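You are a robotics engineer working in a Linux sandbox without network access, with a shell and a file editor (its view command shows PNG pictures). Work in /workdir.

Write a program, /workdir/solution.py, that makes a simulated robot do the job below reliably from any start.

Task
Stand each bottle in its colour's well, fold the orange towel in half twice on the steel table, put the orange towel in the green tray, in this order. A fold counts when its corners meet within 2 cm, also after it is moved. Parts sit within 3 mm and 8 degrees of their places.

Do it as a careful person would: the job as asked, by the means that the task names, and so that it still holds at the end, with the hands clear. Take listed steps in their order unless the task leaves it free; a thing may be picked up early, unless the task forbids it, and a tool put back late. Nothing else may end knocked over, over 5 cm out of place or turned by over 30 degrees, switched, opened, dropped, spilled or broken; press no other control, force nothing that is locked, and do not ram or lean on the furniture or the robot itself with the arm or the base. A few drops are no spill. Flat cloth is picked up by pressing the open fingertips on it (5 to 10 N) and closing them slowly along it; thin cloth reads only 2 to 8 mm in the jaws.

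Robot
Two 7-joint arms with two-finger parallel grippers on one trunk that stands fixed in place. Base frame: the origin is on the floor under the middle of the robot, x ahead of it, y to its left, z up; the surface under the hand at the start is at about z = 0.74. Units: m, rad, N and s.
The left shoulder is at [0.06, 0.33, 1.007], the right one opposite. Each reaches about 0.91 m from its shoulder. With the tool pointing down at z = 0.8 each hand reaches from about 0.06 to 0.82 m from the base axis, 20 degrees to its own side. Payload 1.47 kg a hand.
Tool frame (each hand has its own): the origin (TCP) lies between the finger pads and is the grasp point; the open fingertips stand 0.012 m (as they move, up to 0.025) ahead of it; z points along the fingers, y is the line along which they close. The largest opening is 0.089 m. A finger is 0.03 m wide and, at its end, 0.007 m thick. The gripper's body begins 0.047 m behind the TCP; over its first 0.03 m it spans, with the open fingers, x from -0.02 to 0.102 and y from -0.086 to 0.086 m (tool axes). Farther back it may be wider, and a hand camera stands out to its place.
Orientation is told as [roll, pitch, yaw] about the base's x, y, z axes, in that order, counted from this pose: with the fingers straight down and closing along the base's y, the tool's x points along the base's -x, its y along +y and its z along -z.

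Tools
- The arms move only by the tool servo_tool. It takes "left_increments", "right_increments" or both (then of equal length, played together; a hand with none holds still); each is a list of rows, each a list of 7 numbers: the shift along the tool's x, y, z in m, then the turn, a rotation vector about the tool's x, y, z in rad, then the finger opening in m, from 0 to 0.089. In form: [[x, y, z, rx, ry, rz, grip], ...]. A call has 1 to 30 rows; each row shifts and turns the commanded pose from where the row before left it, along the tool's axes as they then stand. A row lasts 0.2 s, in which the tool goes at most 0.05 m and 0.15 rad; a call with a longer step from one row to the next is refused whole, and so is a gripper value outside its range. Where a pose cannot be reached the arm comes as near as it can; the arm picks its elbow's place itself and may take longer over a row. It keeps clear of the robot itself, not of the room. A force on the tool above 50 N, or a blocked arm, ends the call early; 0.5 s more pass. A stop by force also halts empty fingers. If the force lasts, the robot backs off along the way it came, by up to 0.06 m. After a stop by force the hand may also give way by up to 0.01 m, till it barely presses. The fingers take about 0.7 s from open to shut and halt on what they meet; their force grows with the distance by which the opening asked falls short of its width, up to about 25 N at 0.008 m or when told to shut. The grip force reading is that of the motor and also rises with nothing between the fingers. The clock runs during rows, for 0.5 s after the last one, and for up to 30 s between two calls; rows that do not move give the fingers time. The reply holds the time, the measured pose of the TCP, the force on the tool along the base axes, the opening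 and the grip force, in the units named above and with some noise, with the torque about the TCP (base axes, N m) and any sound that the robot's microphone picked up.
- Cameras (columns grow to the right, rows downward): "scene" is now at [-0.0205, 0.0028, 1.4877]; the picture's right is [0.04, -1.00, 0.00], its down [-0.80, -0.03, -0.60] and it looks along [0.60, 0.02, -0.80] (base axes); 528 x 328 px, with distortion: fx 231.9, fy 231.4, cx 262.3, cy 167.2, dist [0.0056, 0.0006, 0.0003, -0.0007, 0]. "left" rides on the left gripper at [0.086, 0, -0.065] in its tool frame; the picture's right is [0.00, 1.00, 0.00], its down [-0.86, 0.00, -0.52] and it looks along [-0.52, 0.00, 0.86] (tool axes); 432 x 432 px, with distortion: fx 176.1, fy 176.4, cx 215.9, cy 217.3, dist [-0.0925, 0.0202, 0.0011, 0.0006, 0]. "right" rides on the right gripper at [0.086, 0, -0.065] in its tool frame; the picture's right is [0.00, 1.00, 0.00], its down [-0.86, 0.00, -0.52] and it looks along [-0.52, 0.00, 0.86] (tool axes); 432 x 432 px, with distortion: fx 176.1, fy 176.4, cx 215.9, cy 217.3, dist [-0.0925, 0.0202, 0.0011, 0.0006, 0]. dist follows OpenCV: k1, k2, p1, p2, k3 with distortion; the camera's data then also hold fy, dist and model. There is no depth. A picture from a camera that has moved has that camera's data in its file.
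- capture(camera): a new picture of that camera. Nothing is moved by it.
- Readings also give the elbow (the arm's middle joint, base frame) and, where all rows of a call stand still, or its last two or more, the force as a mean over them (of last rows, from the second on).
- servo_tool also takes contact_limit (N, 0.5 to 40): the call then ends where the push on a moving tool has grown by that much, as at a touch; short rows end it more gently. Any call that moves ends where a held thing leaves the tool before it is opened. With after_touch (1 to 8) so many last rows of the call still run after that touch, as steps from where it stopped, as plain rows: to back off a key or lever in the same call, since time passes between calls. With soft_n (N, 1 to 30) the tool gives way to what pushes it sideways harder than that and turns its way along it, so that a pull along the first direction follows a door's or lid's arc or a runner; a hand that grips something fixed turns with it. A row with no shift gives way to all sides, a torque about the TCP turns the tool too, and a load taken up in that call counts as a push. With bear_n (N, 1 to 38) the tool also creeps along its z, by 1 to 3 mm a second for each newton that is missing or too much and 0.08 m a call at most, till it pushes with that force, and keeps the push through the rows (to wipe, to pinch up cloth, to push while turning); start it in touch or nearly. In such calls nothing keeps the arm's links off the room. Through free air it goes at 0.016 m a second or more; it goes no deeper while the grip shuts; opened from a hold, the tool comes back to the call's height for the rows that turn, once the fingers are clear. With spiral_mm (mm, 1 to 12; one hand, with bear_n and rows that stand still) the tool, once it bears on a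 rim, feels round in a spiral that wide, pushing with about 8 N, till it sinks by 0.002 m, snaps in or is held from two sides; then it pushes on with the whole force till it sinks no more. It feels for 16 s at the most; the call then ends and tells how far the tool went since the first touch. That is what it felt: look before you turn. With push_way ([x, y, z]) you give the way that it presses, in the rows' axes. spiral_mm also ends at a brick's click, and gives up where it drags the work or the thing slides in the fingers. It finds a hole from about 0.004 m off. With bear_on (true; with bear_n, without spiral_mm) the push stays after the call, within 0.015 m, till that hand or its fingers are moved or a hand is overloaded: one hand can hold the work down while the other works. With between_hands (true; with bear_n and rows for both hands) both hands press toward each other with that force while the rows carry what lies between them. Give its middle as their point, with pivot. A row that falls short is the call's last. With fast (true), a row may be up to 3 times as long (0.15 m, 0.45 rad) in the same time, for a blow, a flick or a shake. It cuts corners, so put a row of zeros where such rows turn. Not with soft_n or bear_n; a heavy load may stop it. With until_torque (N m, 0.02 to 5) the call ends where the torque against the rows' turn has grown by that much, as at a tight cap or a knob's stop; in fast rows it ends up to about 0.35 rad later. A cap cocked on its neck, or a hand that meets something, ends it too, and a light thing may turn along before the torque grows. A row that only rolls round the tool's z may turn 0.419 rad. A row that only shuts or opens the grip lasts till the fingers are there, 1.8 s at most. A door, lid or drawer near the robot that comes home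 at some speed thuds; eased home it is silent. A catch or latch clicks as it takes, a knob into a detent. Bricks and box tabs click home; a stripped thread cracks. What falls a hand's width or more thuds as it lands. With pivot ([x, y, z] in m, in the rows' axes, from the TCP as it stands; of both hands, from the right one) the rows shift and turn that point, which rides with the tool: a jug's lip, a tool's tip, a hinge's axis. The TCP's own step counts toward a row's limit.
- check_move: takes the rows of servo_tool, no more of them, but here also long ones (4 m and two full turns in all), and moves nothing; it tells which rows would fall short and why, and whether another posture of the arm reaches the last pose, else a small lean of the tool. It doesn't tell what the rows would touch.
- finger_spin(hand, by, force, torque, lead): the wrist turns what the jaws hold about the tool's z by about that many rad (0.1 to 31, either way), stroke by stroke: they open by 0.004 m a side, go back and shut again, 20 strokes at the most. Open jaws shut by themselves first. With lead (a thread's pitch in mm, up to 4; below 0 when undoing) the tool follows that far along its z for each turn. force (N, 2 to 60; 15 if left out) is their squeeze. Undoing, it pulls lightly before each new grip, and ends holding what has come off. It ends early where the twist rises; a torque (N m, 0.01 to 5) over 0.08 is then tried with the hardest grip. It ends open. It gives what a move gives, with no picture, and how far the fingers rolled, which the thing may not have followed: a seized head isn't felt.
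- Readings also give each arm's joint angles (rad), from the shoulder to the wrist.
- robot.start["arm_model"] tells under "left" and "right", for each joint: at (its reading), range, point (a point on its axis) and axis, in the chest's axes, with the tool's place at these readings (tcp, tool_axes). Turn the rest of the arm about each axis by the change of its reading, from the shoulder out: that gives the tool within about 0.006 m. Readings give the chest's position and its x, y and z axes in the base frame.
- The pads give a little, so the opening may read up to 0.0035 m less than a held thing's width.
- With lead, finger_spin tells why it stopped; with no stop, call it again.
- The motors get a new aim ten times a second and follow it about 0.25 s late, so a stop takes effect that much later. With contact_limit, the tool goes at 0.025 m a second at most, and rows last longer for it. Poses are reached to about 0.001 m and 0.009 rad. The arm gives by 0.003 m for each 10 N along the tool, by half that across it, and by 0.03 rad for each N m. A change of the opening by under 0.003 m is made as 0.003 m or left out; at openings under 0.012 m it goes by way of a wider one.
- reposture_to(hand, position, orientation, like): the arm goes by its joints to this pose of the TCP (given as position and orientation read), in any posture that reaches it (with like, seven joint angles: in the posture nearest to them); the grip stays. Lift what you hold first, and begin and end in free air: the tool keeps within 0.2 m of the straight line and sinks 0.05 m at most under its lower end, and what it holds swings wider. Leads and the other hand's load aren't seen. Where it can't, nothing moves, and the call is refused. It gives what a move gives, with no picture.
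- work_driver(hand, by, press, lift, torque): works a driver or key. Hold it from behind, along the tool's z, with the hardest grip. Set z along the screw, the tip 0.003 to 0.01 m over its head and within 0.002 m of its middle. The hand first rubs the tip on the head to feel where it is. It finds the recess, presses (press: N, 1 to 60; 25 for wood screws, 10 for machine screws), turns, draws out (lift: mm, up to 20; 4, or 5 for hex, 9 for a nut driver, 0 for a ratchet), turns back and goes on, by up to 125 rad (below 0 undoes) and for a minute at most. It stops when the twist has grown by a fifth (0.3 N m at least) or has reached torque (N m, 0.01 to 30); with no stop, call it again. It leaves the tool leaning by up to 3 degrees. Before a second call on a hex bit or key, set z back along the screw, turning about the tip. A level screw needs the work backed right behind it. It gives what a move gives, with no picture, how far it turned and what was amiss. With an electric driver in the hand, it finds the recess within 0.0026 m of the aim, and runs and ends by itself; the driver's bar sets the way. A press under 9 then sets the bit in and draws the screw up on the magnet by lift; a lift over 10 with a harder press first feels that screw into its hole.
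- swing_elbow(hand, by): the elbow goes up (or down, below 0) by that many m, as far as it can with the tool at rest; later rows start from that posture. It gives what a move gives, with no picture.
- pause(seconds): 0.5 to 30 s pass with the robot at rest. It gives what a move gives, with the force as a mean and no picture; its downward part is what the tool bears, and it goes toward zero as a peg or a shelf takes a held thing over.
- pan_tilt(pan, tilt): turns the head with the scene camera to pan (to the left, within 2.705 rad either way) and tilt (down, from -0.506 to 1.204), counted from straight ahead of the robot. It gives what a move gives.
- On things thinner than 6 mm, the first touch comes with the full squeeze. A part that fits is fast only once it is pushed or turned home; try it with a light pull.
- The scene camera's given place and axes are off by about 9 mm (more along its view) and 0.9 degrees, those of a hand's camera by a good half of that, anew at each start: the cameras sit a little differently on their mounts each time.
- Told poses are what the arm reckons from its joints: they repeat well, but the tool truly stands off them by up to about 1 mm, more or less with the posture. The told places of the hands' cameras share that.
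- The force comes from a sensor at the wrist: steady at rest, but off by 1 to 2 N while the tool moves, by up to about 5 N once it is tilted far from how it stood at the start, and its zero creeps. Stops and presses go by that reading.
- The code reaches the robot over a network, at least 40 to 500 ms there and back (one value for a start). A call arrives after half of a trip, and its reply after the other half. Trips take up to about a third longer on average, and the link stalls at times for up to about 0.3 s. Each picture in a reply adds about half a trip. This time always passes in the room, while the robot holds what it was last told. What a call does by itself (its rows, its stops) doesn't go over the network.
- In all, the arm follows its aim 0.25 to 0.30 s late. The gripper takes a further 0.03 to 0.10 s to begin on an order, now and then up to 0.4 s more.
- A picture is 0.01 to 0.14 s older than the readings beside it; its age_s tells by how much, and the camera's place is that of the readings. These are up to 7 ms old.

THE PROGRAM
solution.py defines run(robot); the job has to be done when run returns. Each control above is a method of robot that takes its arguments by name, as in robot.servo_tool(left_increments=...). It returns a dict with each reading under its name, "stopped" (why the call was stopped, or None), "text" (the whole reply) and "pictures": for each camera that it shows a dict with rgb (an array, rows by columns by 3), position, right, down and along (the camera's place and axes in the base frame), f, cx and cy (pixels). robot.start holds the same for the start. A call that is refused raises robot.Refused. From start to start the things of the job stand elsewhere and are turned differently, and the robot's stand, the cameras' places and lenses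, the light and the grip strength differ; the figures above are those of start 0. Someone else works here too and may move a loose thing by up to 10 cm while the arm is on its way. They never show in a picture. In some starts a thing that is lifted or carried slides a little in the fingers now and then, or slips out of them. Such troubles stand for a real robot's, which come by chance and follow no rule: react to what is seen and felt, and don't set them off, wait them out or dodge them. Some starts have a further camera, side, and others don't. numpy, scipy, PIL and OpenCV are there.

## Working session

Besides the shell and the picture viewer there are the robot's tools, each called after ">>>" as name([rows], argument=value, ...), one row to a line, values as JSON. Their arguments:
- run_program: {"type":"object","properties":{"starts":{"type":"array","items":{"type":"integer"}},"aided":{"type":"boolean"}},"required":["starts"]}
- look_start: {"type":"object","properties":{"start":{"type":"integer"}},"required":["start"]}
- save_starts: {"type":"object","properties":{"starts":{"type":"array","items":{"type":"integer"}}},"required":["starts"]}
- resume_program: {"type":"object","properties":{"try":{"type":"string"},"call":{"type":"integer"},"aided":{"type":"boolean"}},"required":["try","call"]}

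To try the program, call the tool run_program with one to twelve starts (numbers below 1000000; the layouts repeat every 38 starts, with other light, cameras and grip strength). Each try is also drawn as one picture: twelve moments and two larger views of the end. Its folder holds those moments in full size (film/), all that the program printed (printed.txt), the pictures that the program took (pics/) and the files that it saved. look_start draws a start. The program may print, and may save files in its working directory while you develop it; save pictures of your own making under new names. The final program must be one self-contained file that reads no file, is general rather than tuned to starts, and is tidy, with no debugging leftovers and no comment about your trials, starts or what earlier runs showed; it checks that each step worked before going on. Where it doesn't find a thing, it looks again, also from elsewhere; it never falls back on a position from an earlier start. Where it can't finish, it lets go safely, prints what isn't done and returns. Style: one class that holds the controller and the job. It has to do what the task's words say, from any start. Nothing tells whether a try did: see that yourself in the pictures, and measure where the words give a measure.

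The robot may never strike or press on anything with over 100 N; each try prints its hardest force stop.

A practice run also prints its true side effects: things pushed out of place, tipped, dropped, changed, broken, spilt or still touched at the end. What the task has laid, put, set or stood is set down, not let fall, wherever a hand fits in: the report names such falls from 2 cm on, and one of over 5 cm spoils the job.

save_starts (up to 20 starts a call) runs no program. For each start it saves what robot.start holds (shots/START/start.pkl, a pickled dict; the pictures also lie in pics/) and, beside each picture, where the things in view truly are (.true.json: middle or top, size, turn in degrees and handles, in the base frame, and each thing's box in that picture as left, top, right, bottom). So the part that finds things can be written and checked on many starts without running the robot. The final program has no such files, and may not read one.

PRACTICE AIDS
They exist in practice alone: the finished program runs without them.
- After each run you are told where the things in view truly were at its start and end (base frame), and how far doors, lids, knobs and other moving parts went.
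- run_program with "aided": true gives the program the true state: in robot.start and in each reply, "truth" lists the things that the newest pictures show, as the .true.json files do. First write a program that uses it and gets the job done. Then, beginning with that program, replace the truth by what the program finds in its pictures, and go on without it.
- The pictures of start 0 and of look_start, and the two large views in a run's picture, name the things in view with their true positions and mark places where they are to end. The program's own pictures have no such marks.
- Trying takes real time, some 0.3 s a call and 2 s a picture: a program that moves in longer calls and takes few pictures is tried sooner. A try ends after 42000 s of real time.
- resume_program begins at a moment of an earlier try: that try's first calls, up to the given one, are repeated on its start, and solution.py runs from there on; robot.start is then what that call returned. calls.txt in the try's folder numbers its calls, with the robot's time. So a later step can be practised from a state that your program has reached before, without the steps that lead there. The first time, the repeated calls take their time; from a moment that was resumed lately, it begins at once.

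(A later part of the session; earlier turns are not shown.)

```bash
cd /workdir; ls; ls src dev; wc -l src/*; cat src/g_towel.py
```

```text
dev
pics
runs
shots
solution.py
solution_035.py
src
src_020
src_022
src_025
src_028
src_032
src_033
src_034
src_035
start0
dev:
a.png
b.png
base0.py
base1.py
brief.py
cal14.pkl
cal3.pkl
cfg.txt
cloth1.py
cloth2.py
cloth3.py
cloth4.py
corn.py
crop.py
ed.py
ep.py
exp.py
exp18.py
exp21.py
exp22.py
exp24.py
exp25.py
exp26.py
exp27.py
exp28.py
exp32.py
exp33.py
geo.py
keys.py
keys37.py
kin.py
layouts.py
lg.sh
lib.py
mk.sh
mkres.sh
mock.py
mont.py
moved.py
pics.py
plan.py
res.py
res2.py
scene_0.png
scene_12.png
scene_24.png
scene_36.png
show.py
sp.py
stats.py
t1.py
t10.py
t11.py
t12.py
t13.py
t14.py
t15.py
t16.py
t17.py
t18.py
t19.py
t2.py
t20.py
t21.py
t22.py
t23.py
t24.py
t25.py
t26.py
t27.py
t28.py
t3.py
t34.py
t4.py
t5.py
t6.py
t7.py
t8.py
t9.py
trays.py
truth.py
tugs.py
un.py
wrap.py
z.py

src:
a_head.py
b_cam.py
c_bottle.py
d_cloth.py
e_ctrl.py
f_bottles.py
g_towel.py
  211 src/a_head.py
  197 src/b_cam.py
  125 src/c_bottle.py
   63 src/d_cloth.py
  188 src/e_ctrl.py
  343 src/f_bottles.py
  453 src/g_towel.py
 1580 total
    # ------------------------------------------------------------ the towel

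    def find_towel(self):
        self.towel = self.find_patch("towel", TABLE + 0.003)
        return self.towel

    def towel_is(self, size):
        return abs(self.towel.size - size).max() < 0.022 and self.towel.fill > 0.9

    def shortfalls(self):
        """By how much wrinkles shorten the open towel's right, far, left and near side; zero for a side that is taut."""
        corners, lengths = self.towel.corners, np.tile(TOWEL, 2)
        short = lengths - np.linalg.norm(corners - np.roll(corners, -1, 0), axis=1)
        return short * (short > 0.04 * lengths)

    def drag_towel(self, hand, point, shift, axes, width=0.06):
        """Press the fingertips on the towel at `point` and slide it over the table."""
        place = at(point, TABLE + tip_reach(width))
        self.park(other(hand))
        self.travel(hand, (place, axes))
        self.move(hand, (place + UP * 0.03, axes), width=width)
        self.move(hand, (place - UP * 0.015, axes), speed=0.003, contact_limit=2.5)
        self.move(hand, (self.pose(hand)[0] + shift, axes), speed=0.007, bear_n=4)
        self.rise(hand)

    def smooth_towel(self, uses):
        """Draw out the corner where the open towel is most wrinkled, and count that in `uses` so that others get a turn."""
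        corners, short = self.towel.corners, self.shortfalls()
        low = np.array([self.rack[0] - TABLE_FRONT + 0.01, self.tray.border[:, 1].max() + 0.015, TABLE])
        high = np.array([self.rack[0] - 0.075, self.rack[1] + TABLE_SIDE, TABLE])
        drags = []
        for i, corner in enumerate(corners):
            ways = np.array([unit(corner - corners[j]) for j in (i - 1, i - 3)])
            point = np.clip(corner - 0.025 * ways.sum(0), low + 0.01, high - 0.025)
            shift = np.minimum(1.4 * short[[i - 1, i]], short[[i - 1, i]] + 0.012) @ ways
            shift = np.clip(shift, np.minimum(low - corner, 0), np.maximum(high - corner, 0))
            drags.append((np.linalg.norm(shift) / (1 + uses[i]), i, point, shift))
        _, i, point, shift = max(drags, key=lambda drag: drag[0])
        uses[i] += 1
        hand, head = ("right", np.pi / 2) if i < 2 else ("left", -np.pi / 2)
        self.drag_towel(hand, point, shift, tool(head), width=0.013)

    def contact_with_rack(self):
        """The place where the towel, as last seen, touches the rack's foot, or None."""
        offsets = self.towel.border - self.rack[:3]
        touching = self.towel.border[(offsets[:, 0] > -RACK_FRONT - 0.005) & (abs(offsets[:, 1]) < 0.19)]
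        return np.median(touching, 0) if len(touching) > 2 else None

    def clear_the_rack(self):
        """If the towel lies on the rack or against it, draw it off by its front edge; returns where it clings, or None."""
        drawn = False
        for _ in range(6):
            self.park("left")
            view = self.look_from("right", self.rack[0] - 0.36, self.rack[1], z=1.05)
            rack, rings = find_rack([view])
            if rings >= 2:
                self.rack = rack
            towel = self.towel = outline(view, "towel", TABLE + 0.003, self.rack) or self.find_towel()
            contact, high = self.contact_with_rack(), outline(view, "towel", RACK_TOP, self.rack)
            overlap = np.percentile(high.border[:, 0], 98) - self.rack[0] + RACK_FRONT + 0.005 if high else 0.0
            if overlap > 0:
                aside = 0.0
            elif contact is None or drawn:
                return contact
            else:
                aside, drawn = np.clip((contact - towel.centre) @ towel.v, -0.11, 0.11), True
            point = towel.centre - towel.u * (towel.size[0] / 2 - 0.05) + towel.v * aside
            pull = min(max(overlap, 0) + 0.025, point[0] - self.rack[0] + TABLE_FRONT - 0.03)
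            self.drag_towel("right", point, -towel.u * pull, tool(bearing(towel.u)))
        return None

    def pinches(self, hand):
        return self.state[hand + "_width"] > 0.0012

    def pinch(self, aims, width, force):
        """Press the open fingertips on the cloth and shut them slowly; aims has a point and axes for each hand."""
        def over(point, gap):
            return at(point, TABLE + tip_reach(width) + gap)

        self.follow({hand: [(over(point, gap), axes) for gap in (0.05, 0.02, 0.012, 0.005)]
                     for hand, (point, axes) in aims.items()}, width, speed=0.04)
        self.fingers(aims, width, rest=4, bear_n=force)
        widths = [*np.linspace(width, 0.013, int(np.ceil((width - 0.013) / 0.007)) + 1)[1:], 0.0]
        self.play({hand: [still(each)[0] for each in widths] for hand in aims}, bear_n=force)
        return all(map(self.pinches, aims))

    def edge_pinch(self, hand, inner, outward, axes, width, force=8.0):
        """Pinch a stack by its edge: one fingertip holds it at `inner`, the other sweeps the table toward it."""
        def pose(opening, step, lift=0.0, reach=None):
            roll = np.arcsin(min(0.3, step / (opening + 0.007)))
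            return inner_tip_at(inner + UP * (step + lift), axes, outward, roll, opening, reach)

        def loads():
            return self.force(hand), np.array(self.state[hand + "_moment"])

        step = 0.0055
        self.move(hand, *[pose(width, step, lift) for lift in (0.06, 0.02, 0.01, 0.003)], width=width, speed=0.04, rest=2)
        idle = loads()
        self.fingers([hand], width, rest=4, bear_n=force, bear_on=True)
        # Roll the hand until the fingertip on the table bears a little more than the one on the stack.
        for _ in range(4):
            push, moment = (now - before for now, before in zip(loads(), idle))
            moment = moment - np.cross(self.pose(hand)[1][:, 2] * 0.02, push)
            excess = 0.25 - moment @ np.cross(UP, outward) / (width / 2 + 0.0035) / max(push[2], 1)
            if abs(excess) < 0.25:
                break
            change = -0.0015 * np.clip(excess, -1, 1)
            rows = [row(pose(width, step), pose(width, step + change, -change / 2), width)] + still(width, 3)
            self.play({hand: rows}, bear_n=force, bear_on=True)
            step += change
        openings = np.linspace(width, 0.014, int((width - 0.014) / 0.0035) + 1)
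        poses = [pose(each, step, reach=(tip_reach(each) + tip_reach(width)) / 2) for each in openings]
        self.play({hand: [*map(row, poses, poses[1:], openings[1:])] + still(0.0, 3)}, bear_n=force)

    def release_end(self, hand, point, outward, axes, roll=0.45, height=0.0214, width=0.028, back=0.035):
        """Let a pinched end go from a hand that leans `outward`, so that it springs flat, and draw the fingers off."""
        rolled = tilted(axes, -outward, roll)
        self.move(hand, tips_at(point + UP * height, rolled), speed=0.02)
        self.fingers([hand], width)
        place = self.pose(hand)[0] - rolled[:, 2] * back
        self.move(hand, (place, rolled), (at(place, CARRY + 0.045), axes), speed=0.025)

    def pat_flat(self, hand, point, axes):
        """Touch the cloth lightly with shut fingers, so that corners which stand up lie down."""
        above = tips_at(point + UP * 0.045, axes)
        self.move(hand, above, width=0.0, rest=2)
        self.move(hand, tips_at(point, axes), speed=0.004, contact_limit=3)
        self.move(hand, above, speed=0.02)
        self.rise(hand)

    def lifts_whole(self, hand, inner, outward, axes, beyond):
        """Raise a pinched end a little and see that no layer has stayed on the table, `beyond` the inner finger."""
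        if self.move(hand, tips_at(inner - outward * 0.04 + UP * 0.08, axes), speed=0.02):
            return False
        view = self.look(hand)
        spots = inner + grid(beyond - np.array([0.012, 0.02, 0.028]), np.linspace(-0.03, 0.05, 9)).reshape(-1, 2) @ (
            np.array([outward, axes[:, 0]]))
        left = sample(mask(view, "towel"), project(view, spots)).mean()
        return left < 0.1 and self.pinches(hand)

    def settle_over(self, aims, measure, width):
        """Bring the hands over their aims and measure these again from there, since the towel may have been moved.

        Returns the measured aims, or None if the towel is no longer where it was.
        """
        for hand, aim in aims.items():
            self.travel(hand, aim)
        self.follow({hand: [(at(point, CARRY + 0.01), axes)] for hand, (point, axes) in aims.items()}, width, rest=1)
        measured = {hand: measure(hand, self.look(hand)) for hand in aims}
        if any(point is None or np.linalg.norm(point - aims[hand][0]) > 0.02 for hand, point in measured.items()):
            return None
        return {hand: (measured[hand], aims[hand][1]) for hand in aims}

    def flipping_hand(self, centre, u, spare):
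        """The hand that can turn over a strip lying round `centre`, or None."""
        v, axes, line = np.cross(UP, u), tool(bearing(u)), centre + u * 0.012
        poses = (tips_at(line - v * 0.195, axes), tips_at(line - v * 0.195 + UP * 0.08, axes),
                 tips_at(line + v * 0.17 + UP * 0.02, tilted(axes, -v, 0.45)))
        return next((hand for hand in HANDS if self.reaches(hand, *poses, spare=spare)), None)

    def strip_place(self):
        """Where the crease of the first fold is to lie: near the table's front, as far right as the tray allows."""
        x = self.rack[0] - TABLE_FRONT + 0.05
        rim = self.tray.border[self.tray.border[:, 0] < x + 0.19]
        least = max(rim[:, 1].max(initial=-1) + TOWEL[1] / 2 + 0.045, -0.12)
        places = [np.array([x, y, TABLE]) for y in least + np.arange(0, 0.2, 0.01)]
        return next((place for place in places if self.flipping_hand(place + AHEAD * 0.07, AHEAD, 0.02)), places[0])

    def shift(self, hands, *shifts, **options):
        """Move these hands through places that are these shifts away from where they are."""
        poses = {hand: self.pose(hand) for hand in hands}
        return self.follow({hand: [(place + each, axes) for each in shifts] for hand, (place, axes) in poses.items()},
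                           **options)

    def force(self, hand):
        return np.array(self.state[hand + "_ft_force"], float)

    def squeeze(self, hands):
        """Shut the fingers anew on pinched cloth, until they grip with their full force."""
        for _ in range(3):
            self.play({hand: still(0.004) + still(0.0, 4) for hand in hands})
            hands = [hand for hand in hands if self.state[hand + "_gripper_force"] < 23]
            if not hands:
                break

    def unpinch(self, hands):
        """Press the pinched cloth on the table, open the fingers along it to take the pleat out, and raise the hands."""
        self.follow({hand: [(at(self.pose(hand)[0], TABLE + 0.029), self.pose(hand)[1])] for hand in hands}, speed=0.01)
        self.fingers(hands, 0.0, rest=5, bear_n=5)
        widths = np.linspace(0.013, 0.053, 9)
        rows = [[0.0, 0.0, float(sink), 0.0, 0.0, 0.0, float(width)]
                for sink, width in zip(-np.diff(tip_reach(np.r_[0, widths])), widths)]
        self.play({hand: rows + still(widths[-1], 2) for hand in hands}, bear_n=5)
        self.shift(hands, UP * 0.14)

    def tug(self, hand, point):
        """Pinch the towel at `point` and draw it along the table toward the robot, step by step, until it gives."""
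        self.park(other(hand))
        self.travel(hand, (point, tool(0)))
        self.move(hand, (at(point, CARRY + 0.01), tool(0)), width=0.047, rest=3)
        idle, pull, hardest, knocks = self.force(hand)[:2], 0.0, 0.0, self.knocks
        self.pinch({hand: (point, tool(0))}, 0.047, 8)
        self.squeeze([hand])
        for _ in range(30):
            stopped = self.shift([hand], -AHEAD * 0.004 * ramp(pull, 45, 28), rest=2, bear_n=12, bear_on=True)
            pull = np.linalg.norm(self.force(hand)[:2] - idle)
            hardest = max(hardest, pull)
            if stopped or pull < min(9, hardest - 9) or point[0] - self.pose(hand)[0][0] > TUG:
                break
        # A towel that holds fast may halt the arm, which is no knock.
        self.knocks = knocks
        self.unpinch([hand])

    def tug_place(self, aside):
        """A hand, and the point close before the rack, `aside` of the towel's middle or less, at which it has room."""
        towel, obstacles = self.towel, self.obstacles(None)
        for share in np.arange(1, 0, -0.03):
            point = towel.centre + towel.v * np.clip(aside, -0.17, 0.17) * share
            point = point + towel.u * (self.rack[0] - RACK_FRONT - 0.05 - point[0])
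            hand = "left" if point[1] > 0 else "right"
            poses = [(at(point - AHEAD * back, TABLE + 0.025), tool(0)) for back in (0, TUG / 2, TUG)]
            if all(self.awkwardness(hand, pose, 0.053, obstacles) < 0.6 for pose in poses):
                break
        return hand, point

    def free_towel(self, contact):
        """Tug at the towel, at changing places, while it clings to the rack's foot at `contact`; returns whether it is free."""
        if contact is not None:
            self.survey_bottles()
        for share in (1.2, 1.0) * 4:
            if contact is None:
                break
            self.tug(*self.tug_place(share * (contact - self.towel.centre) @ self.towel.v))
            self.find_towel()
            contact = self.contact_with_rack()
        return contact is None

    def hang_and_lay(self, length, place):
        """Both hands lift the towel until this length of it hangs, and lay it toward the robot, ending at `place`."""
        hang = TABLE + 0.007 + length
        run = hang - place[2] + 0.02
        span = np.linalg.norm(self.pose("left")[0] - self.pose("right")[0])

        def lead(*stations, **options):
            self.follow({hand: [(at(place + AHEAD * ahead + LEFT * side * span / 2, z), tool(-side * np.pi / 2))
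                                for ahead, z in stations] for hand, side in zip(HANDS, (1, -1))}, **options)

        self.shift(HANDS, UP * (hang + 0.02 - self.pose("left")[0][2]), speed=0.025)
        lead((run + 0.015, hang + 0.02), speed=0.025, rest=2)
        lead((run + 0.015, hang + 0.003), (run - 0.04, hang - 0.02), (0, place[2]), speed=0.02)

    def first_fold(self):
        """Both hands lift the towel by its middle line, so that it hangs doubled, and lay it down toward the robot."""
        towel, width, half = self.towel, 0.047, TOWEL[0] / 2
        u, outward = towel.u, {"left": towel.v, "right": -towel.v}

        def measure(hand, view):
            side = towel.centre + outward[hand] * towel.size[1] / 2
            edge = towel_edge(view, side, outward[hand], 0.002)
            ends = [towel_edge(view, side - outward[hand] * 0.03 + s * u * half, s * u, 0.002) for s in (-1, 1)]
            if edge is None or any(end is None for end in ends):
                return None
            return edge - outward[hand] * 0.02 + u * (((ends[0] + ends[1]) / 2 - edge) @ u)

        self.park("right")
        aims = {hand: (towel.centre + way * (towel.size[1] / 2 - 0.02), tool(bearing(-way))) for hand, way in outward.items()}
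        aims = self.settle_over(aims, measure, width)
        if aims is None:
            return
        if not self.pinch(aims, width, 7):
            return self.unpinch(HANDS)
        self.hang_and_lay(half, self.strip_place() + UP * 0.034)
        self.fingers(HANDS, 0.025)
        self.shift(HANDS, UP * 0.01 - AHEAD * 0.015, UP * 0.13 - AHEAD * 0.015, speed=0.04)

    def second_fold(self):
        """One hand pinches the right end of the strip and turns it over onto the left end."""
        strip, width, inset, depth = self.towel, 0.05, 0.061, 0.0425
        u, v, axes = strip.u, strip.v, tool(bearing(strip.u))
        line = strip.centre + u * (strip.size[0] / 2 - inset)
        start, end = line - v * strip.size[1] / 2, line + v * strip.size[1] / 2
        hand = self.flipping_hand(strip.centre, u, 0.012) or self.flipping_hand(strip.centre, u, 0.0) or "left"
        self.park(other(hand))

        def measure(_, view):
            edge = towel_end(view, start, u, -v, inset)
            return None if edge is None else edge + v * (depth - width / 2)

        aims = self.settle_over({hand: (start + v * (depth - width / 2), axes)}, measure, width)
        if aims is None:
            return
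        inner = aims[hand][0] + v * width / 2
        if not (self.pinch(aims, width, 10) and self.lifts_whole(hand, inner, -v, axes, depth)):
            return self.release_end(hand, inner, -v, axes)
        top = at((start + end) / 2, TABLE + 0.147)
        self.move(hand, tips_at(top - v * 0.03, axes), tips_at(top + v * 0.03, axes), speed=0.02)
        # Lifting one end draws the other one in a little.
        end = end - v * 0.021
        seen = towel_end(self.look(hand), end, u, v, inset)
        self.release_end(hand, (end if seen is None else seen) - v * 0.049 + u * 0.003, v, axes)

    def fold_the_towel(self):
        if not self.towel_free:
            raise RuntimeError("the towel is caught under the rack")
        self.tray = self.find_patch("tray", TRAY_RIM, TRAY)
        uses = np.zeros(4)
        for _ in range(18):
            self.find_towel()
            if self.towel_is(TOWEL / 2):
                return
            if self.towel_is(TOWEL / [2, 1]):
                self.second_fold()
            elif self.towel.size.prod() > 0.6 * TOWEL.prod() and self.shortfalls().any() and uses.sum() < 10:
                self.smooth_towel(uses)
            elif self.towel_is(TOWEL):
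                self.first_fold()
            else:
                break
        raise RuntimeError("the towel does not lie neatly folded")

    # ------------------------------------------------------------ into the tray

    def draw_within_reach(self):
        """Slide the folded towel by its spine until the right hand reaches its open end; returns whether it had to."""
        packet, axes = self.towel, tool(bearing(self.towel.u))
        inner = packet.centre + packet.u * 0.01 + packet.v * (packet.size[1] / 2 - 0.052) + UP * 0.006

        def reached(shift, spare):
            return self.reaches("right", inner_tip_at(inner - packet.v * shift, axes, packet.v, 0.3, 0.012),
                                (at(inner - packet.v * shift, CARRY + 0.01), axes), spare=spare)

        if reached(0.0, 0.005):
            return False
        shift = next((shift for shift in np.arange(0.04, 0.2, 0.02) if reached(shift, 0.03)), 0.2)
        spine = packet.centre - packet.v * (packet.size[1] / 2 - 0.03)
        turned = tool(bearing(packet.v))
        hand = "right" if self.reaches("right", (at(spine, CARRY), turned), (spine + UP * 0.02, turned)) else "left"
        self.drag_towel(hand, spine, -packet.v * shift, turned)
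        return True

    def lift_packet(self, choosy):
        """Pinch the open end of the folded towel and lift it until it hangs free; returns whether it does.

        If choosy, only a pinch as thick as an even pleat of all four layers will do.
        """
        packet, inset, depth, width = self.towel, 0.067, 0.052, 0.061
        u, v, axes = packet.u, packet.v, tool(bearing(packet.u))
        end = packet.centre + u * (packet.size[0] / 2 - inset) + v * packet.size[1] / 2

        def measure(_, view):
            edge = towel_end(view, end, u, v, inset)
            return None if edge is None else edge - v * 0.02

        self.park("left")
        aims = self.settle_over({"right": (end - v * 0.02, axes)}, measure, width)
        if aims is None:
            return False
        inner = aims["right"][0] + v * (0.02 - depth)
        thinnest, thickest = (0.006, 0.012) if choosy else (0.003, 0.02)
        self.edge_pinch("right", inner, v, axes, width)
        if not (thinnest < self.state["right_width"] < thickest and self.lifts_whole("right", inner, v, axes, depth)):
            self.release_end("right", inner, v, axes)
            return False
        self.move("right", tips_at(at(inner - v * 0.113, TABLE + HANG + 0.07), axes), speed=0.025)
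        return self.pinches("right")

    def over_tray(self, ahead, up):
        """The pose that holds the towel `ahead` of the tray's middle and `up` over its floor, the fingers trailing."""
        u, v = self.tray.u, self.tray.v
        return tips_at(at(self.tray.centre + u * ahead, TRAY_FLOOR + up), tilted(tool(bearing(v)), u, 0.45))

    def follow_tray(self, view):
        """Take the tray's place from this view if it has been moved; returns whether it has."""
        tray = outline(view, "tray", TRAY_RIM, self.rack)
        if not tray or abs(tray.size - TRAY).max() > 0.03 or np.linalg.norm(tray.centre - self.tray.centre) < 0.012:
            return False
        self.tray = tray
        return True

    def lay_packet(self):
        """Carry the hanging towel over the tray and draw it down along the floor, the same side up as before."""
        place, axes = self.over_tray(-0.1, HANG + 0.08)
        self.move("right", (place, tool(bearing(self.tray.v))), speed=0.03, spin=0.12)
        for _ in range(3):
            self.move("right", self.over_tray(0.0, HANG + 0.08), speed=0.03, spin=0.12, rest=2)
            if not self.follow_tray(self.look("right")):
                break
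        self.move("right", self.over_tray(0.105, HANG + 0.05), speed=0.02, rest=2)
        path = (0.105, HANG + 0.005), (0.055, HANG - 0.02), (-0.043, 0.045)
        self.move("right", *[self.over_tray(*station) for station in path], speed=0.02)
        u, v, axes = self.tray.u, self.tray.v, tool(bearing(self.tray.v))
        middle = at(self.tray.centre, TRAY_FLOOR)
        self.release_end("right", middle - u * 0.063, -u, axes, roll=0.7, height=0.028, width=0.03, back=0.045)
        self.pat_flat("right", middle - u * 0.095 + v * 0.035, axes)

    def towel_in_tray(self):
        """See that the towel lies within the tray's rim, and slide it in if a part of it hangs over."""
        for _ in range(3):
            view = self.look_from("right", self.tray.centre[0] - 0.14, self.tray.centre[1], z=1.03)
            self.follow_tray(view)
            tray, towel = self.tray, outline(view, "towel", TRAY_FLOOR + 0.006, self.rack)
            if towel is None or np.linalg.norm(towel.centre - tray.centre) > 0.1:
                return False
            offsets = (towel.border - tray.centre) @ np.array([tray.u, tray.v]).T
            if (np.percentile(abs(offsets), 98, axis=0) < TRAY / 2).all():
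                if abs(np.sort(towel.size) - TOWEL / 2).max() > 0.022:
                    raise RuntimeError("the towel has not stayed folded in the tray")
                return True
            shift = tray.centre - towel.centre
            self.drag_towel("right", towel.centre + unit(shift) * 0.03, shift, tool(bearing(tray.u)))
        return False

    def put_towel_in_tray(self):
        for attempt in range(7):
            if not self.draw_within_reach() and self.lift_packet(choosy=attempt < 2):
                self.lay_packet()
                if self.towel_in_tray():
                    return
            self.find_towel()
            if not self.towel_is(TOWEL / 2):
                break
        raise RuntimeError("the towel could not be laid in the tray folded")

    # ------------------------------------------------------------ the job

    def let_go(self):
        """Lower whatever a hand still holds until it rests, and open the fingers."""
        for hand in HANDS:
            if self.width[hand] == 0 and self.pinches(hand):
                place, axes = self.pose(hand)
                self.move(hand, (at(place, TABLE + 0.04), axes), speed=0.005, contact_limit=3)
                self.fingers([hand], self.state[hand + "_width"] + 0.015)
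                self.rise(hand, speed=0.02)

    def work(self):
        try:
            self.find_the_rack()
            contact = self.clear_the_rack()
            self.calibrate_cameras()
            self.towel_free = self.free_towel(contact)
            for step in (self.rack_the_bottles, self.fold_the_towel, self.put_towel_in_tray):
                step()
                self.undone.pop(0)
        except Exception as trouble:
            print(f"Stopped: {trouble}. Not done: {'; '.join(self.undone)}.")
            self.knocks = 0
            self.let_go()
        for hand in HANDS:
            self.park(hand)


def run(robot):
    Job(robot).work()
```

```bash
cd /workdir; cat dev/res2.py; echo ------; cat dev/exp.py; echo -----; cat src/a_head.py; tail -20 src/c_bottle.py; head -5 src/d_cloth.py
```

```text
def run(robot):
    spy=Spy(robot); spy.start={**pickle.load(open('/tmp/arm.pkl','rb')),**robot.start}; J=spy.job=Job(spy)
    J.width['right']=0.0
    p,A=J.pose('right'); v=unit(at(A[:,0],0)); u=np.cross(v,UP); axes=tool(bearing(v))
    middle=at(p+A[:,2]*.024+u*.043,TRAY_FLOOR); J.rack=np.array([.7,0,RACK_TOP,0])
    def see(tag):
        place=at(middle-u*.14,.93)
        J.move('right',(at(J.pose('right')[0],.93),J.pose('right')[1]),(place,tool(bearing(u),.5)),width=OPEN,rest=2); J.look('right')
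        T=[t for t in spy.shots[-1][3] if 'towel' in t['name']]; C=np.array(T[0]['own_corners'])
        s=f"{tag} {(((C-middle)@np.array([u,v,UP]).T)*1000).round().astype(int).tolist()} dmax {1000*np.linalg.norm(C[:,None]-C[None],axis=2).max():.0f}"
        print(s); sys.stdout.write(s+'\n')
        J.move('right',(at(middle-u*.09,.9),axes),width=0.0)
    exec(open('/workdir/dev/exp.py').read(),{**globals(),**locals()})
    pickle.dump(spy.shots,open('shots.pkl','wb')); sys.stdout.write('wall %d\n'%(time.time()-T0))
------
J.move("right", tips_at(middle - u * 0.063 + UP * 0.028, tilted(axes, u, 0.7)), speed=0.02)
middle2=middle-v*.028
J.release_end("right", middle2 - u * 0.063, -u, axes, roll=0.7, height=0.028, width=0.03, back=0.045); see('released')
J.pat_flat("right", middle2 - u * 0.095 + v * 0.035, axes); see('corner')
-----
"""Stand seven bottles in their wells, fold the towel twice and lay it in the tray."""
from itertools import product
from types import SimpleNamespace

import cv2
import numpy as np
from scipy.ndimage import gaussian_filter1d, map_coordinates, maximum_filter
from scipy.optimize import least_squares
from scipy.spatial import KDTree
from scipy.spatial.transform import Rotation

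UP = np.array([0.0, 0.0, 1.0])
AHEAD = np.array([1.0, 0.0, 0.0])
LEFT = np.array([0.0, 1.0, 0.0])
TABLE = 0.74

# The bottles, in the order of their wells from left to right.
NAMES = ("red", "yellow", "blue", "green", "white", "purple", "pink")
RADIUS = np.array([0.032, 0.027, 0.040, 0.022, 0.035, 0.025, 0.030]) / 2
HEIGHT = np.array([0.089, 0.079, 0.069, 0.094, 0.074, 0.084, 0.064])
WHITE = NAMES.index("white")
LABEL = 0.027                   # the height at which a label begins
CAP = 0.9 * RADIUS - 0.0008     # the radius of each cap
# Hue in degrees, the spread of that hue, and the least saturation.
HUES = {"red": (0, 9, 0.30), "yellow": (49, 13, 0.30), "blue": (220, 20, 0.25), "green": (124, 22, 0.22),
        "purple": (272, 22, 0.22), "pink": (-20, 11, 0.22), "towel": (21, 11, 0.40), "tray": (93, 24, 0.08)}

# The rack: the height of its top, how far its front is from the wells, their pitch, the width of the ring round each.
RACK_TOP = TABLE + 0.0303
RACK_FRONT = 0.037
PITCH = 0.055
RING = 0.0071
WELL_DEPTH = 0.026
# How far the table reaches from the middle well toward the robot, and to each side.
TABLE_FRONT, TABLE_SIDE = 0.39, 0.62

TOWEL = np.array([0.28, 0.42])
HANG = 0.153                    # how far the twice folded towel hangs below the fingertips
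TUG = 0.055                     # the longest pull at a towel that is caught
TRAY = np.array([0.28, 0.22])
TRAY_FLOOR, TRAY_RIM = TABLE + 0.004, TABLE + 0.03

# How a hand can hold a standing bottle: its lean, and how far the TCP is below the bottle's top.
GRIPS = ((0.0, 0.015), (0.25, 0.015), (0.45, 0.015), (0.6, 0.015), (0.25, 0.006), (0.45, 0.006), (0.6, 0.006))
OPEN = 0.089
LOOK_DOWN = 0.54                # the lean at which a hand's camera looks straight down
CARRY = TABLE + 0.115           # a carried bottle's foot, or a fingertip, clears every bottle at this height

CAMERA = np.array([0.086, 0.0, -0.065])
DOWNWARD = np.diag([-1.0, 1.0, -1.0])
HANDS = ("left", "right")
PARK = {"left": np.array([0.32, 0.58, 1.03]), "right": np.array([0.32, -0.58, 1.03])}
ACROSS = 0.28                   # how far a hand may go past the robot's middle, toward the parked hand
SHOULDER = {"left": np.array([0.06, 0.33, 1.007]), "right": np.array([0.06, -0.33, 1.007])}


# ---------------------------------------------------------------- geometry

def unit(v):
    return v / np.linalg.norm(v)


def at(p, z):
    return np.array([p[0], p[1], z])


def level(angle):
    return np.array([np.cos(angle), np.sin(angle), 0.0])


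def bearing(v):
    return np.arctan2(v[1], v[0])


def wrap(angle, period=2 * np.pi):
    return (angle + period / 2) % period - period / 2


def turn(vector):
    return cv2.Rodrigues(np.asarray(vector, float))[0]


def turn_vector(matrix):
    return Rotation.from_matrix(matrix).as_rotvec()


def tool(head, lean=0.0):
    """Tool axes with the camera toward `head` and the fingers leaning that way by `lean`."""
    c, s = np.cos(lean), np.sin(lean)
    return turn(UP * head) @ np.array([[c, 0, s], [0, -1, 0], [s, 0, -c]])


def tilted(axes, way, angle):
    """The same axes, tilted so that the fingers point toward the level direction `way`."""
    return turn(np.cross(way, UP) * angle) @ axes


def tip_reach(width):
    """How far the fingertips stand ahead of the TCP."""
    return np.interp(width, [0, 0.02, 0.04, 0.06, 0.089], [0.025, 0.0245, 0.023, 0.020, 0.012])


def grid(*axes):
    return np.stack(np.meshgrid(*axes, indexing="ij"), -1)


def ramp(value, low, high):
    return np.clip((value - low) / (high - low), 0, 1)


def circle(count):
    angles = np.linspace(0, 2 * np.pi, count, endpoint=False)
    return np.c_[np.cos(angles), np.sin(angles), 0 * angles]


def other(hand):
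    return HANDS[hand == "left"]


def tips_at(point, axes):
    """The pose of a shut hand whose fingertips are at `point`."""
    return point - axes[:, 2] * 0.024, axes


def inner_tip_at(point, axes, outward, roll, width, reach=None):
    """The pose, rolled about the level axes' x, that has the pad edge of the finger opposite `outward` at `point`."""
    rolled = tilted(axes, -outward, roll)
    across = outward * np.cos(roll) - UP * np.sin(roll)
    return point + across * width / 2 - rolled[:, 2] * (tip_reach(width) if reach is None else reach), rolled


def moved_along(pose, before, after):
    """A hand's pose at a bottle, shifted and turned about the vertical as the bottle is: from one (foot, axis) to another."""
    swing = turn(UP * (bearing(after[1]) - bearing(before[1])))
    return after[0] + swing @ (pose[0] - before[0]), swing @ pose[1]


def row(start, goal, width):
    """The servo_tool row that leads from one pose to another."""
    return [*map(float, (goal[0] - start[0]) @ start[1]), *map(float, turn_vector(start[1].T @ goal[1])), float(width)]


def still(width, count=1):
    return [[0.0] * 6 + [float(width)]] * count


def swing_between(hand, start, goal):
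    """Split a change of pose into a swing about the vertical that keeps the wrist in range, and the rest."""
    sides = [bearing(place - SHOULDER[hand]) for place, _ in (start, goal)]
    heads = [bearing(axes[:, 1]) + np.pi / 2 for _, axes in (start, goal)]
    swing = wrap(heads[1] - sides[1]) - wrap(heads[0] - sides[0]) + wrap(sides[1] - sides[0])
    return swing, turn_vector(start[1].T @ turn(-UP * swing) @ goal[1])


# ---------------------------------------------------------------- the arm and the room it needs

def forward(arm, joints):
    """The tool's place and axes, and each joint's point and axis, in the chest's frame."""
    rotation, shift, points, axes = np.eye(3), np.zeros(3), [], []
    for point, axis, angle in zip(np.array(arm["point"]), np.array(arm["axis"]), joints - arm["at"]):
        points.append(rotation @ point + shift)
        axes.append(rotation @ axis)
        step = turn(unit(axis) * angle)
        shift, rotation = shift + rotation @ (point - step @ point), rotation @ step
    return rotation @ arm["tcp"] + shift, rotation @ np.array(arm["tool_axes"]).T, np.array(points), np.array(axes)


def inverse(arm, hand, place, axes):
    """Joint angles, elbow up, for a pose in the chest's frame; None if it is out of reach."""
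    mirror = 1 if hand == "right" else -1
    side = bearing(place - arm["point"][0])
    joints = np.array([mirror * side, 0.2, 0, 1.9, 0, 1.0, -mirror * wrap(bearing(axes[:, 1]) + np.pi / 2 - side)])
    low, high = np.array(arm["range"]).T
    for _ in range(40):
        tcp, rotation, points, hinges = forward(arm, joints)
        error = np.r_[place - tcp, 0.3 * cv2.Rodrigues(axes @ rotation.T)[0].ravel(), -0.03 * joints[2]]
        if abs(error).max() < 2e-4:
            break
        jacobian = np.vstack([np.cross(hinges, tcp - points).T, 0.3 * hinges.T, 0.03 * np.eye(7)[2]])
        change = np.linalg.solve(jacobian.T @ jacobian + 1e-4 * np.eye(7), jacobian.T @ error)
        joints = np.clip(joints + change * min(1, 0.4 / (abs(change).max() + 1e-9)), low + 0.1, high - 0.1)
    return joints if np.linalg.norm(error[:6]) < 0.002 else None


def hand_boxes(width):
    """Boxes round the fingers, the palm, the camera and the wrist, in tool axes: (box, low or high, xyz)."""
    tip, boxes = tip_reach(width), []
    for front, back, thick, wide in ((0, 0.02, 0.010, 0.016), (0.02, 0.036, 0.013, 0.016),
                                     (0.036, 0.047, 0.023, 0.018), (0.047, 0.08, 0.038, 0.02)):
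        boxes += [[[-wide, y, tip - back], [wide, y + thick, tip - front]] for y in (width / 2, -width / 2 - thick)]
    return np.array(boxes + [[[-0.04, -0.065, -0.16], [0.04, 0.065, -0.05]],
                             [[0.0, -0.04, -0.11], [0.104, 0.04, -0.047]],
                             [[-0.05, -0.05, -0.28], [0.05, 0.05, -0.16]]])


def box_corners(boxes):
    return np.array([grid(*box.T).reshape(-1, 3) for box in boxes]).reshape(-1, 3)


def box_distance(points, low, high):
    """The distance of points from a box; below zero inside it."""
    beyond = np.maximum(low - points, points - high)
    return np.linalg.norm(np.maximum(beyond, 0), axis=-1) + np.minimum(beyond.max(-1), 0)


def bottle_surface(k, foot, axis):
    side = unit(np.cross(axis, AHEAD if axis[2] > 0.7 else UP))
    ring = circle(10)[:, :2] @ np.array([side, np.cross(axis, side)]) * RADIUS[k]
    body = [foot + axis * t + ring for t in np.linspace(0, HEIGHT[k] - 0.016, 7)]
    return np.vstack(body + [foot + axis * HEIGHT[k] + share * ring for share in (0.3, 0.82)])



def fit_standing(view, k, foot):
    """The place near `foot` at which the edges of standing bottle k fit best: (score, foot)."""
    feet = foot + grid(*[np.arange(-0.012, 0.0121, 0.002)] * 2, [0.0]).reshape(-1, 3)
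    moves = grid([-1, 0, 1], [-1, 0, 1], [0]).reshape(-1, 3) / 1000
    for step, blur, kept in ((1, 1.5, 12), (1, 0.8, 8), (0.5, 0.8, 4), (0.5, 0.8, 2), (0.25, 0.8, 2), (0.25, 0.8, 1)):
        feet = feet[np.argsort(-contour_score(view, k, feet, UP, blur))[:kept]]
        feet = np.unique((feet[:, None] + moves * step).reshape(-1, 3).round(6), axis=0)
    scores = contour_score(view, k, feet, UP, 0.8)
    return scores.max(), feet[scores.argmax()]


def shows_seated(view, k, floor):
    """Whether bottle k hides the dark hole of its well, and its edges fit the well's floor better than the rim."""
    hole = project(view, floor + UP * WELL_DEPTH + circle(8) * 0.4 * RADIUS[k])
    feet = floor + grid(*[np.arange(-0.006, 0.0061, 0.001)] * 2, [0.0]).reshape(-1, 3)
    sunk, raised = (contour_score(view, k, feet + UP * z, UP, 0.8).max() for z in (0.0, WELL_DEPTH))
    return sample(view.value, hole).mean() > 0.55 and sunk > max(raised, 0.42)


# ---------------------------------------------------------------- the towel and the tray

def outline(view, name, z, rack, least=0.004):
    """The rectangle round the largest patch of this colour on the table, seen on the plane at height z.
```

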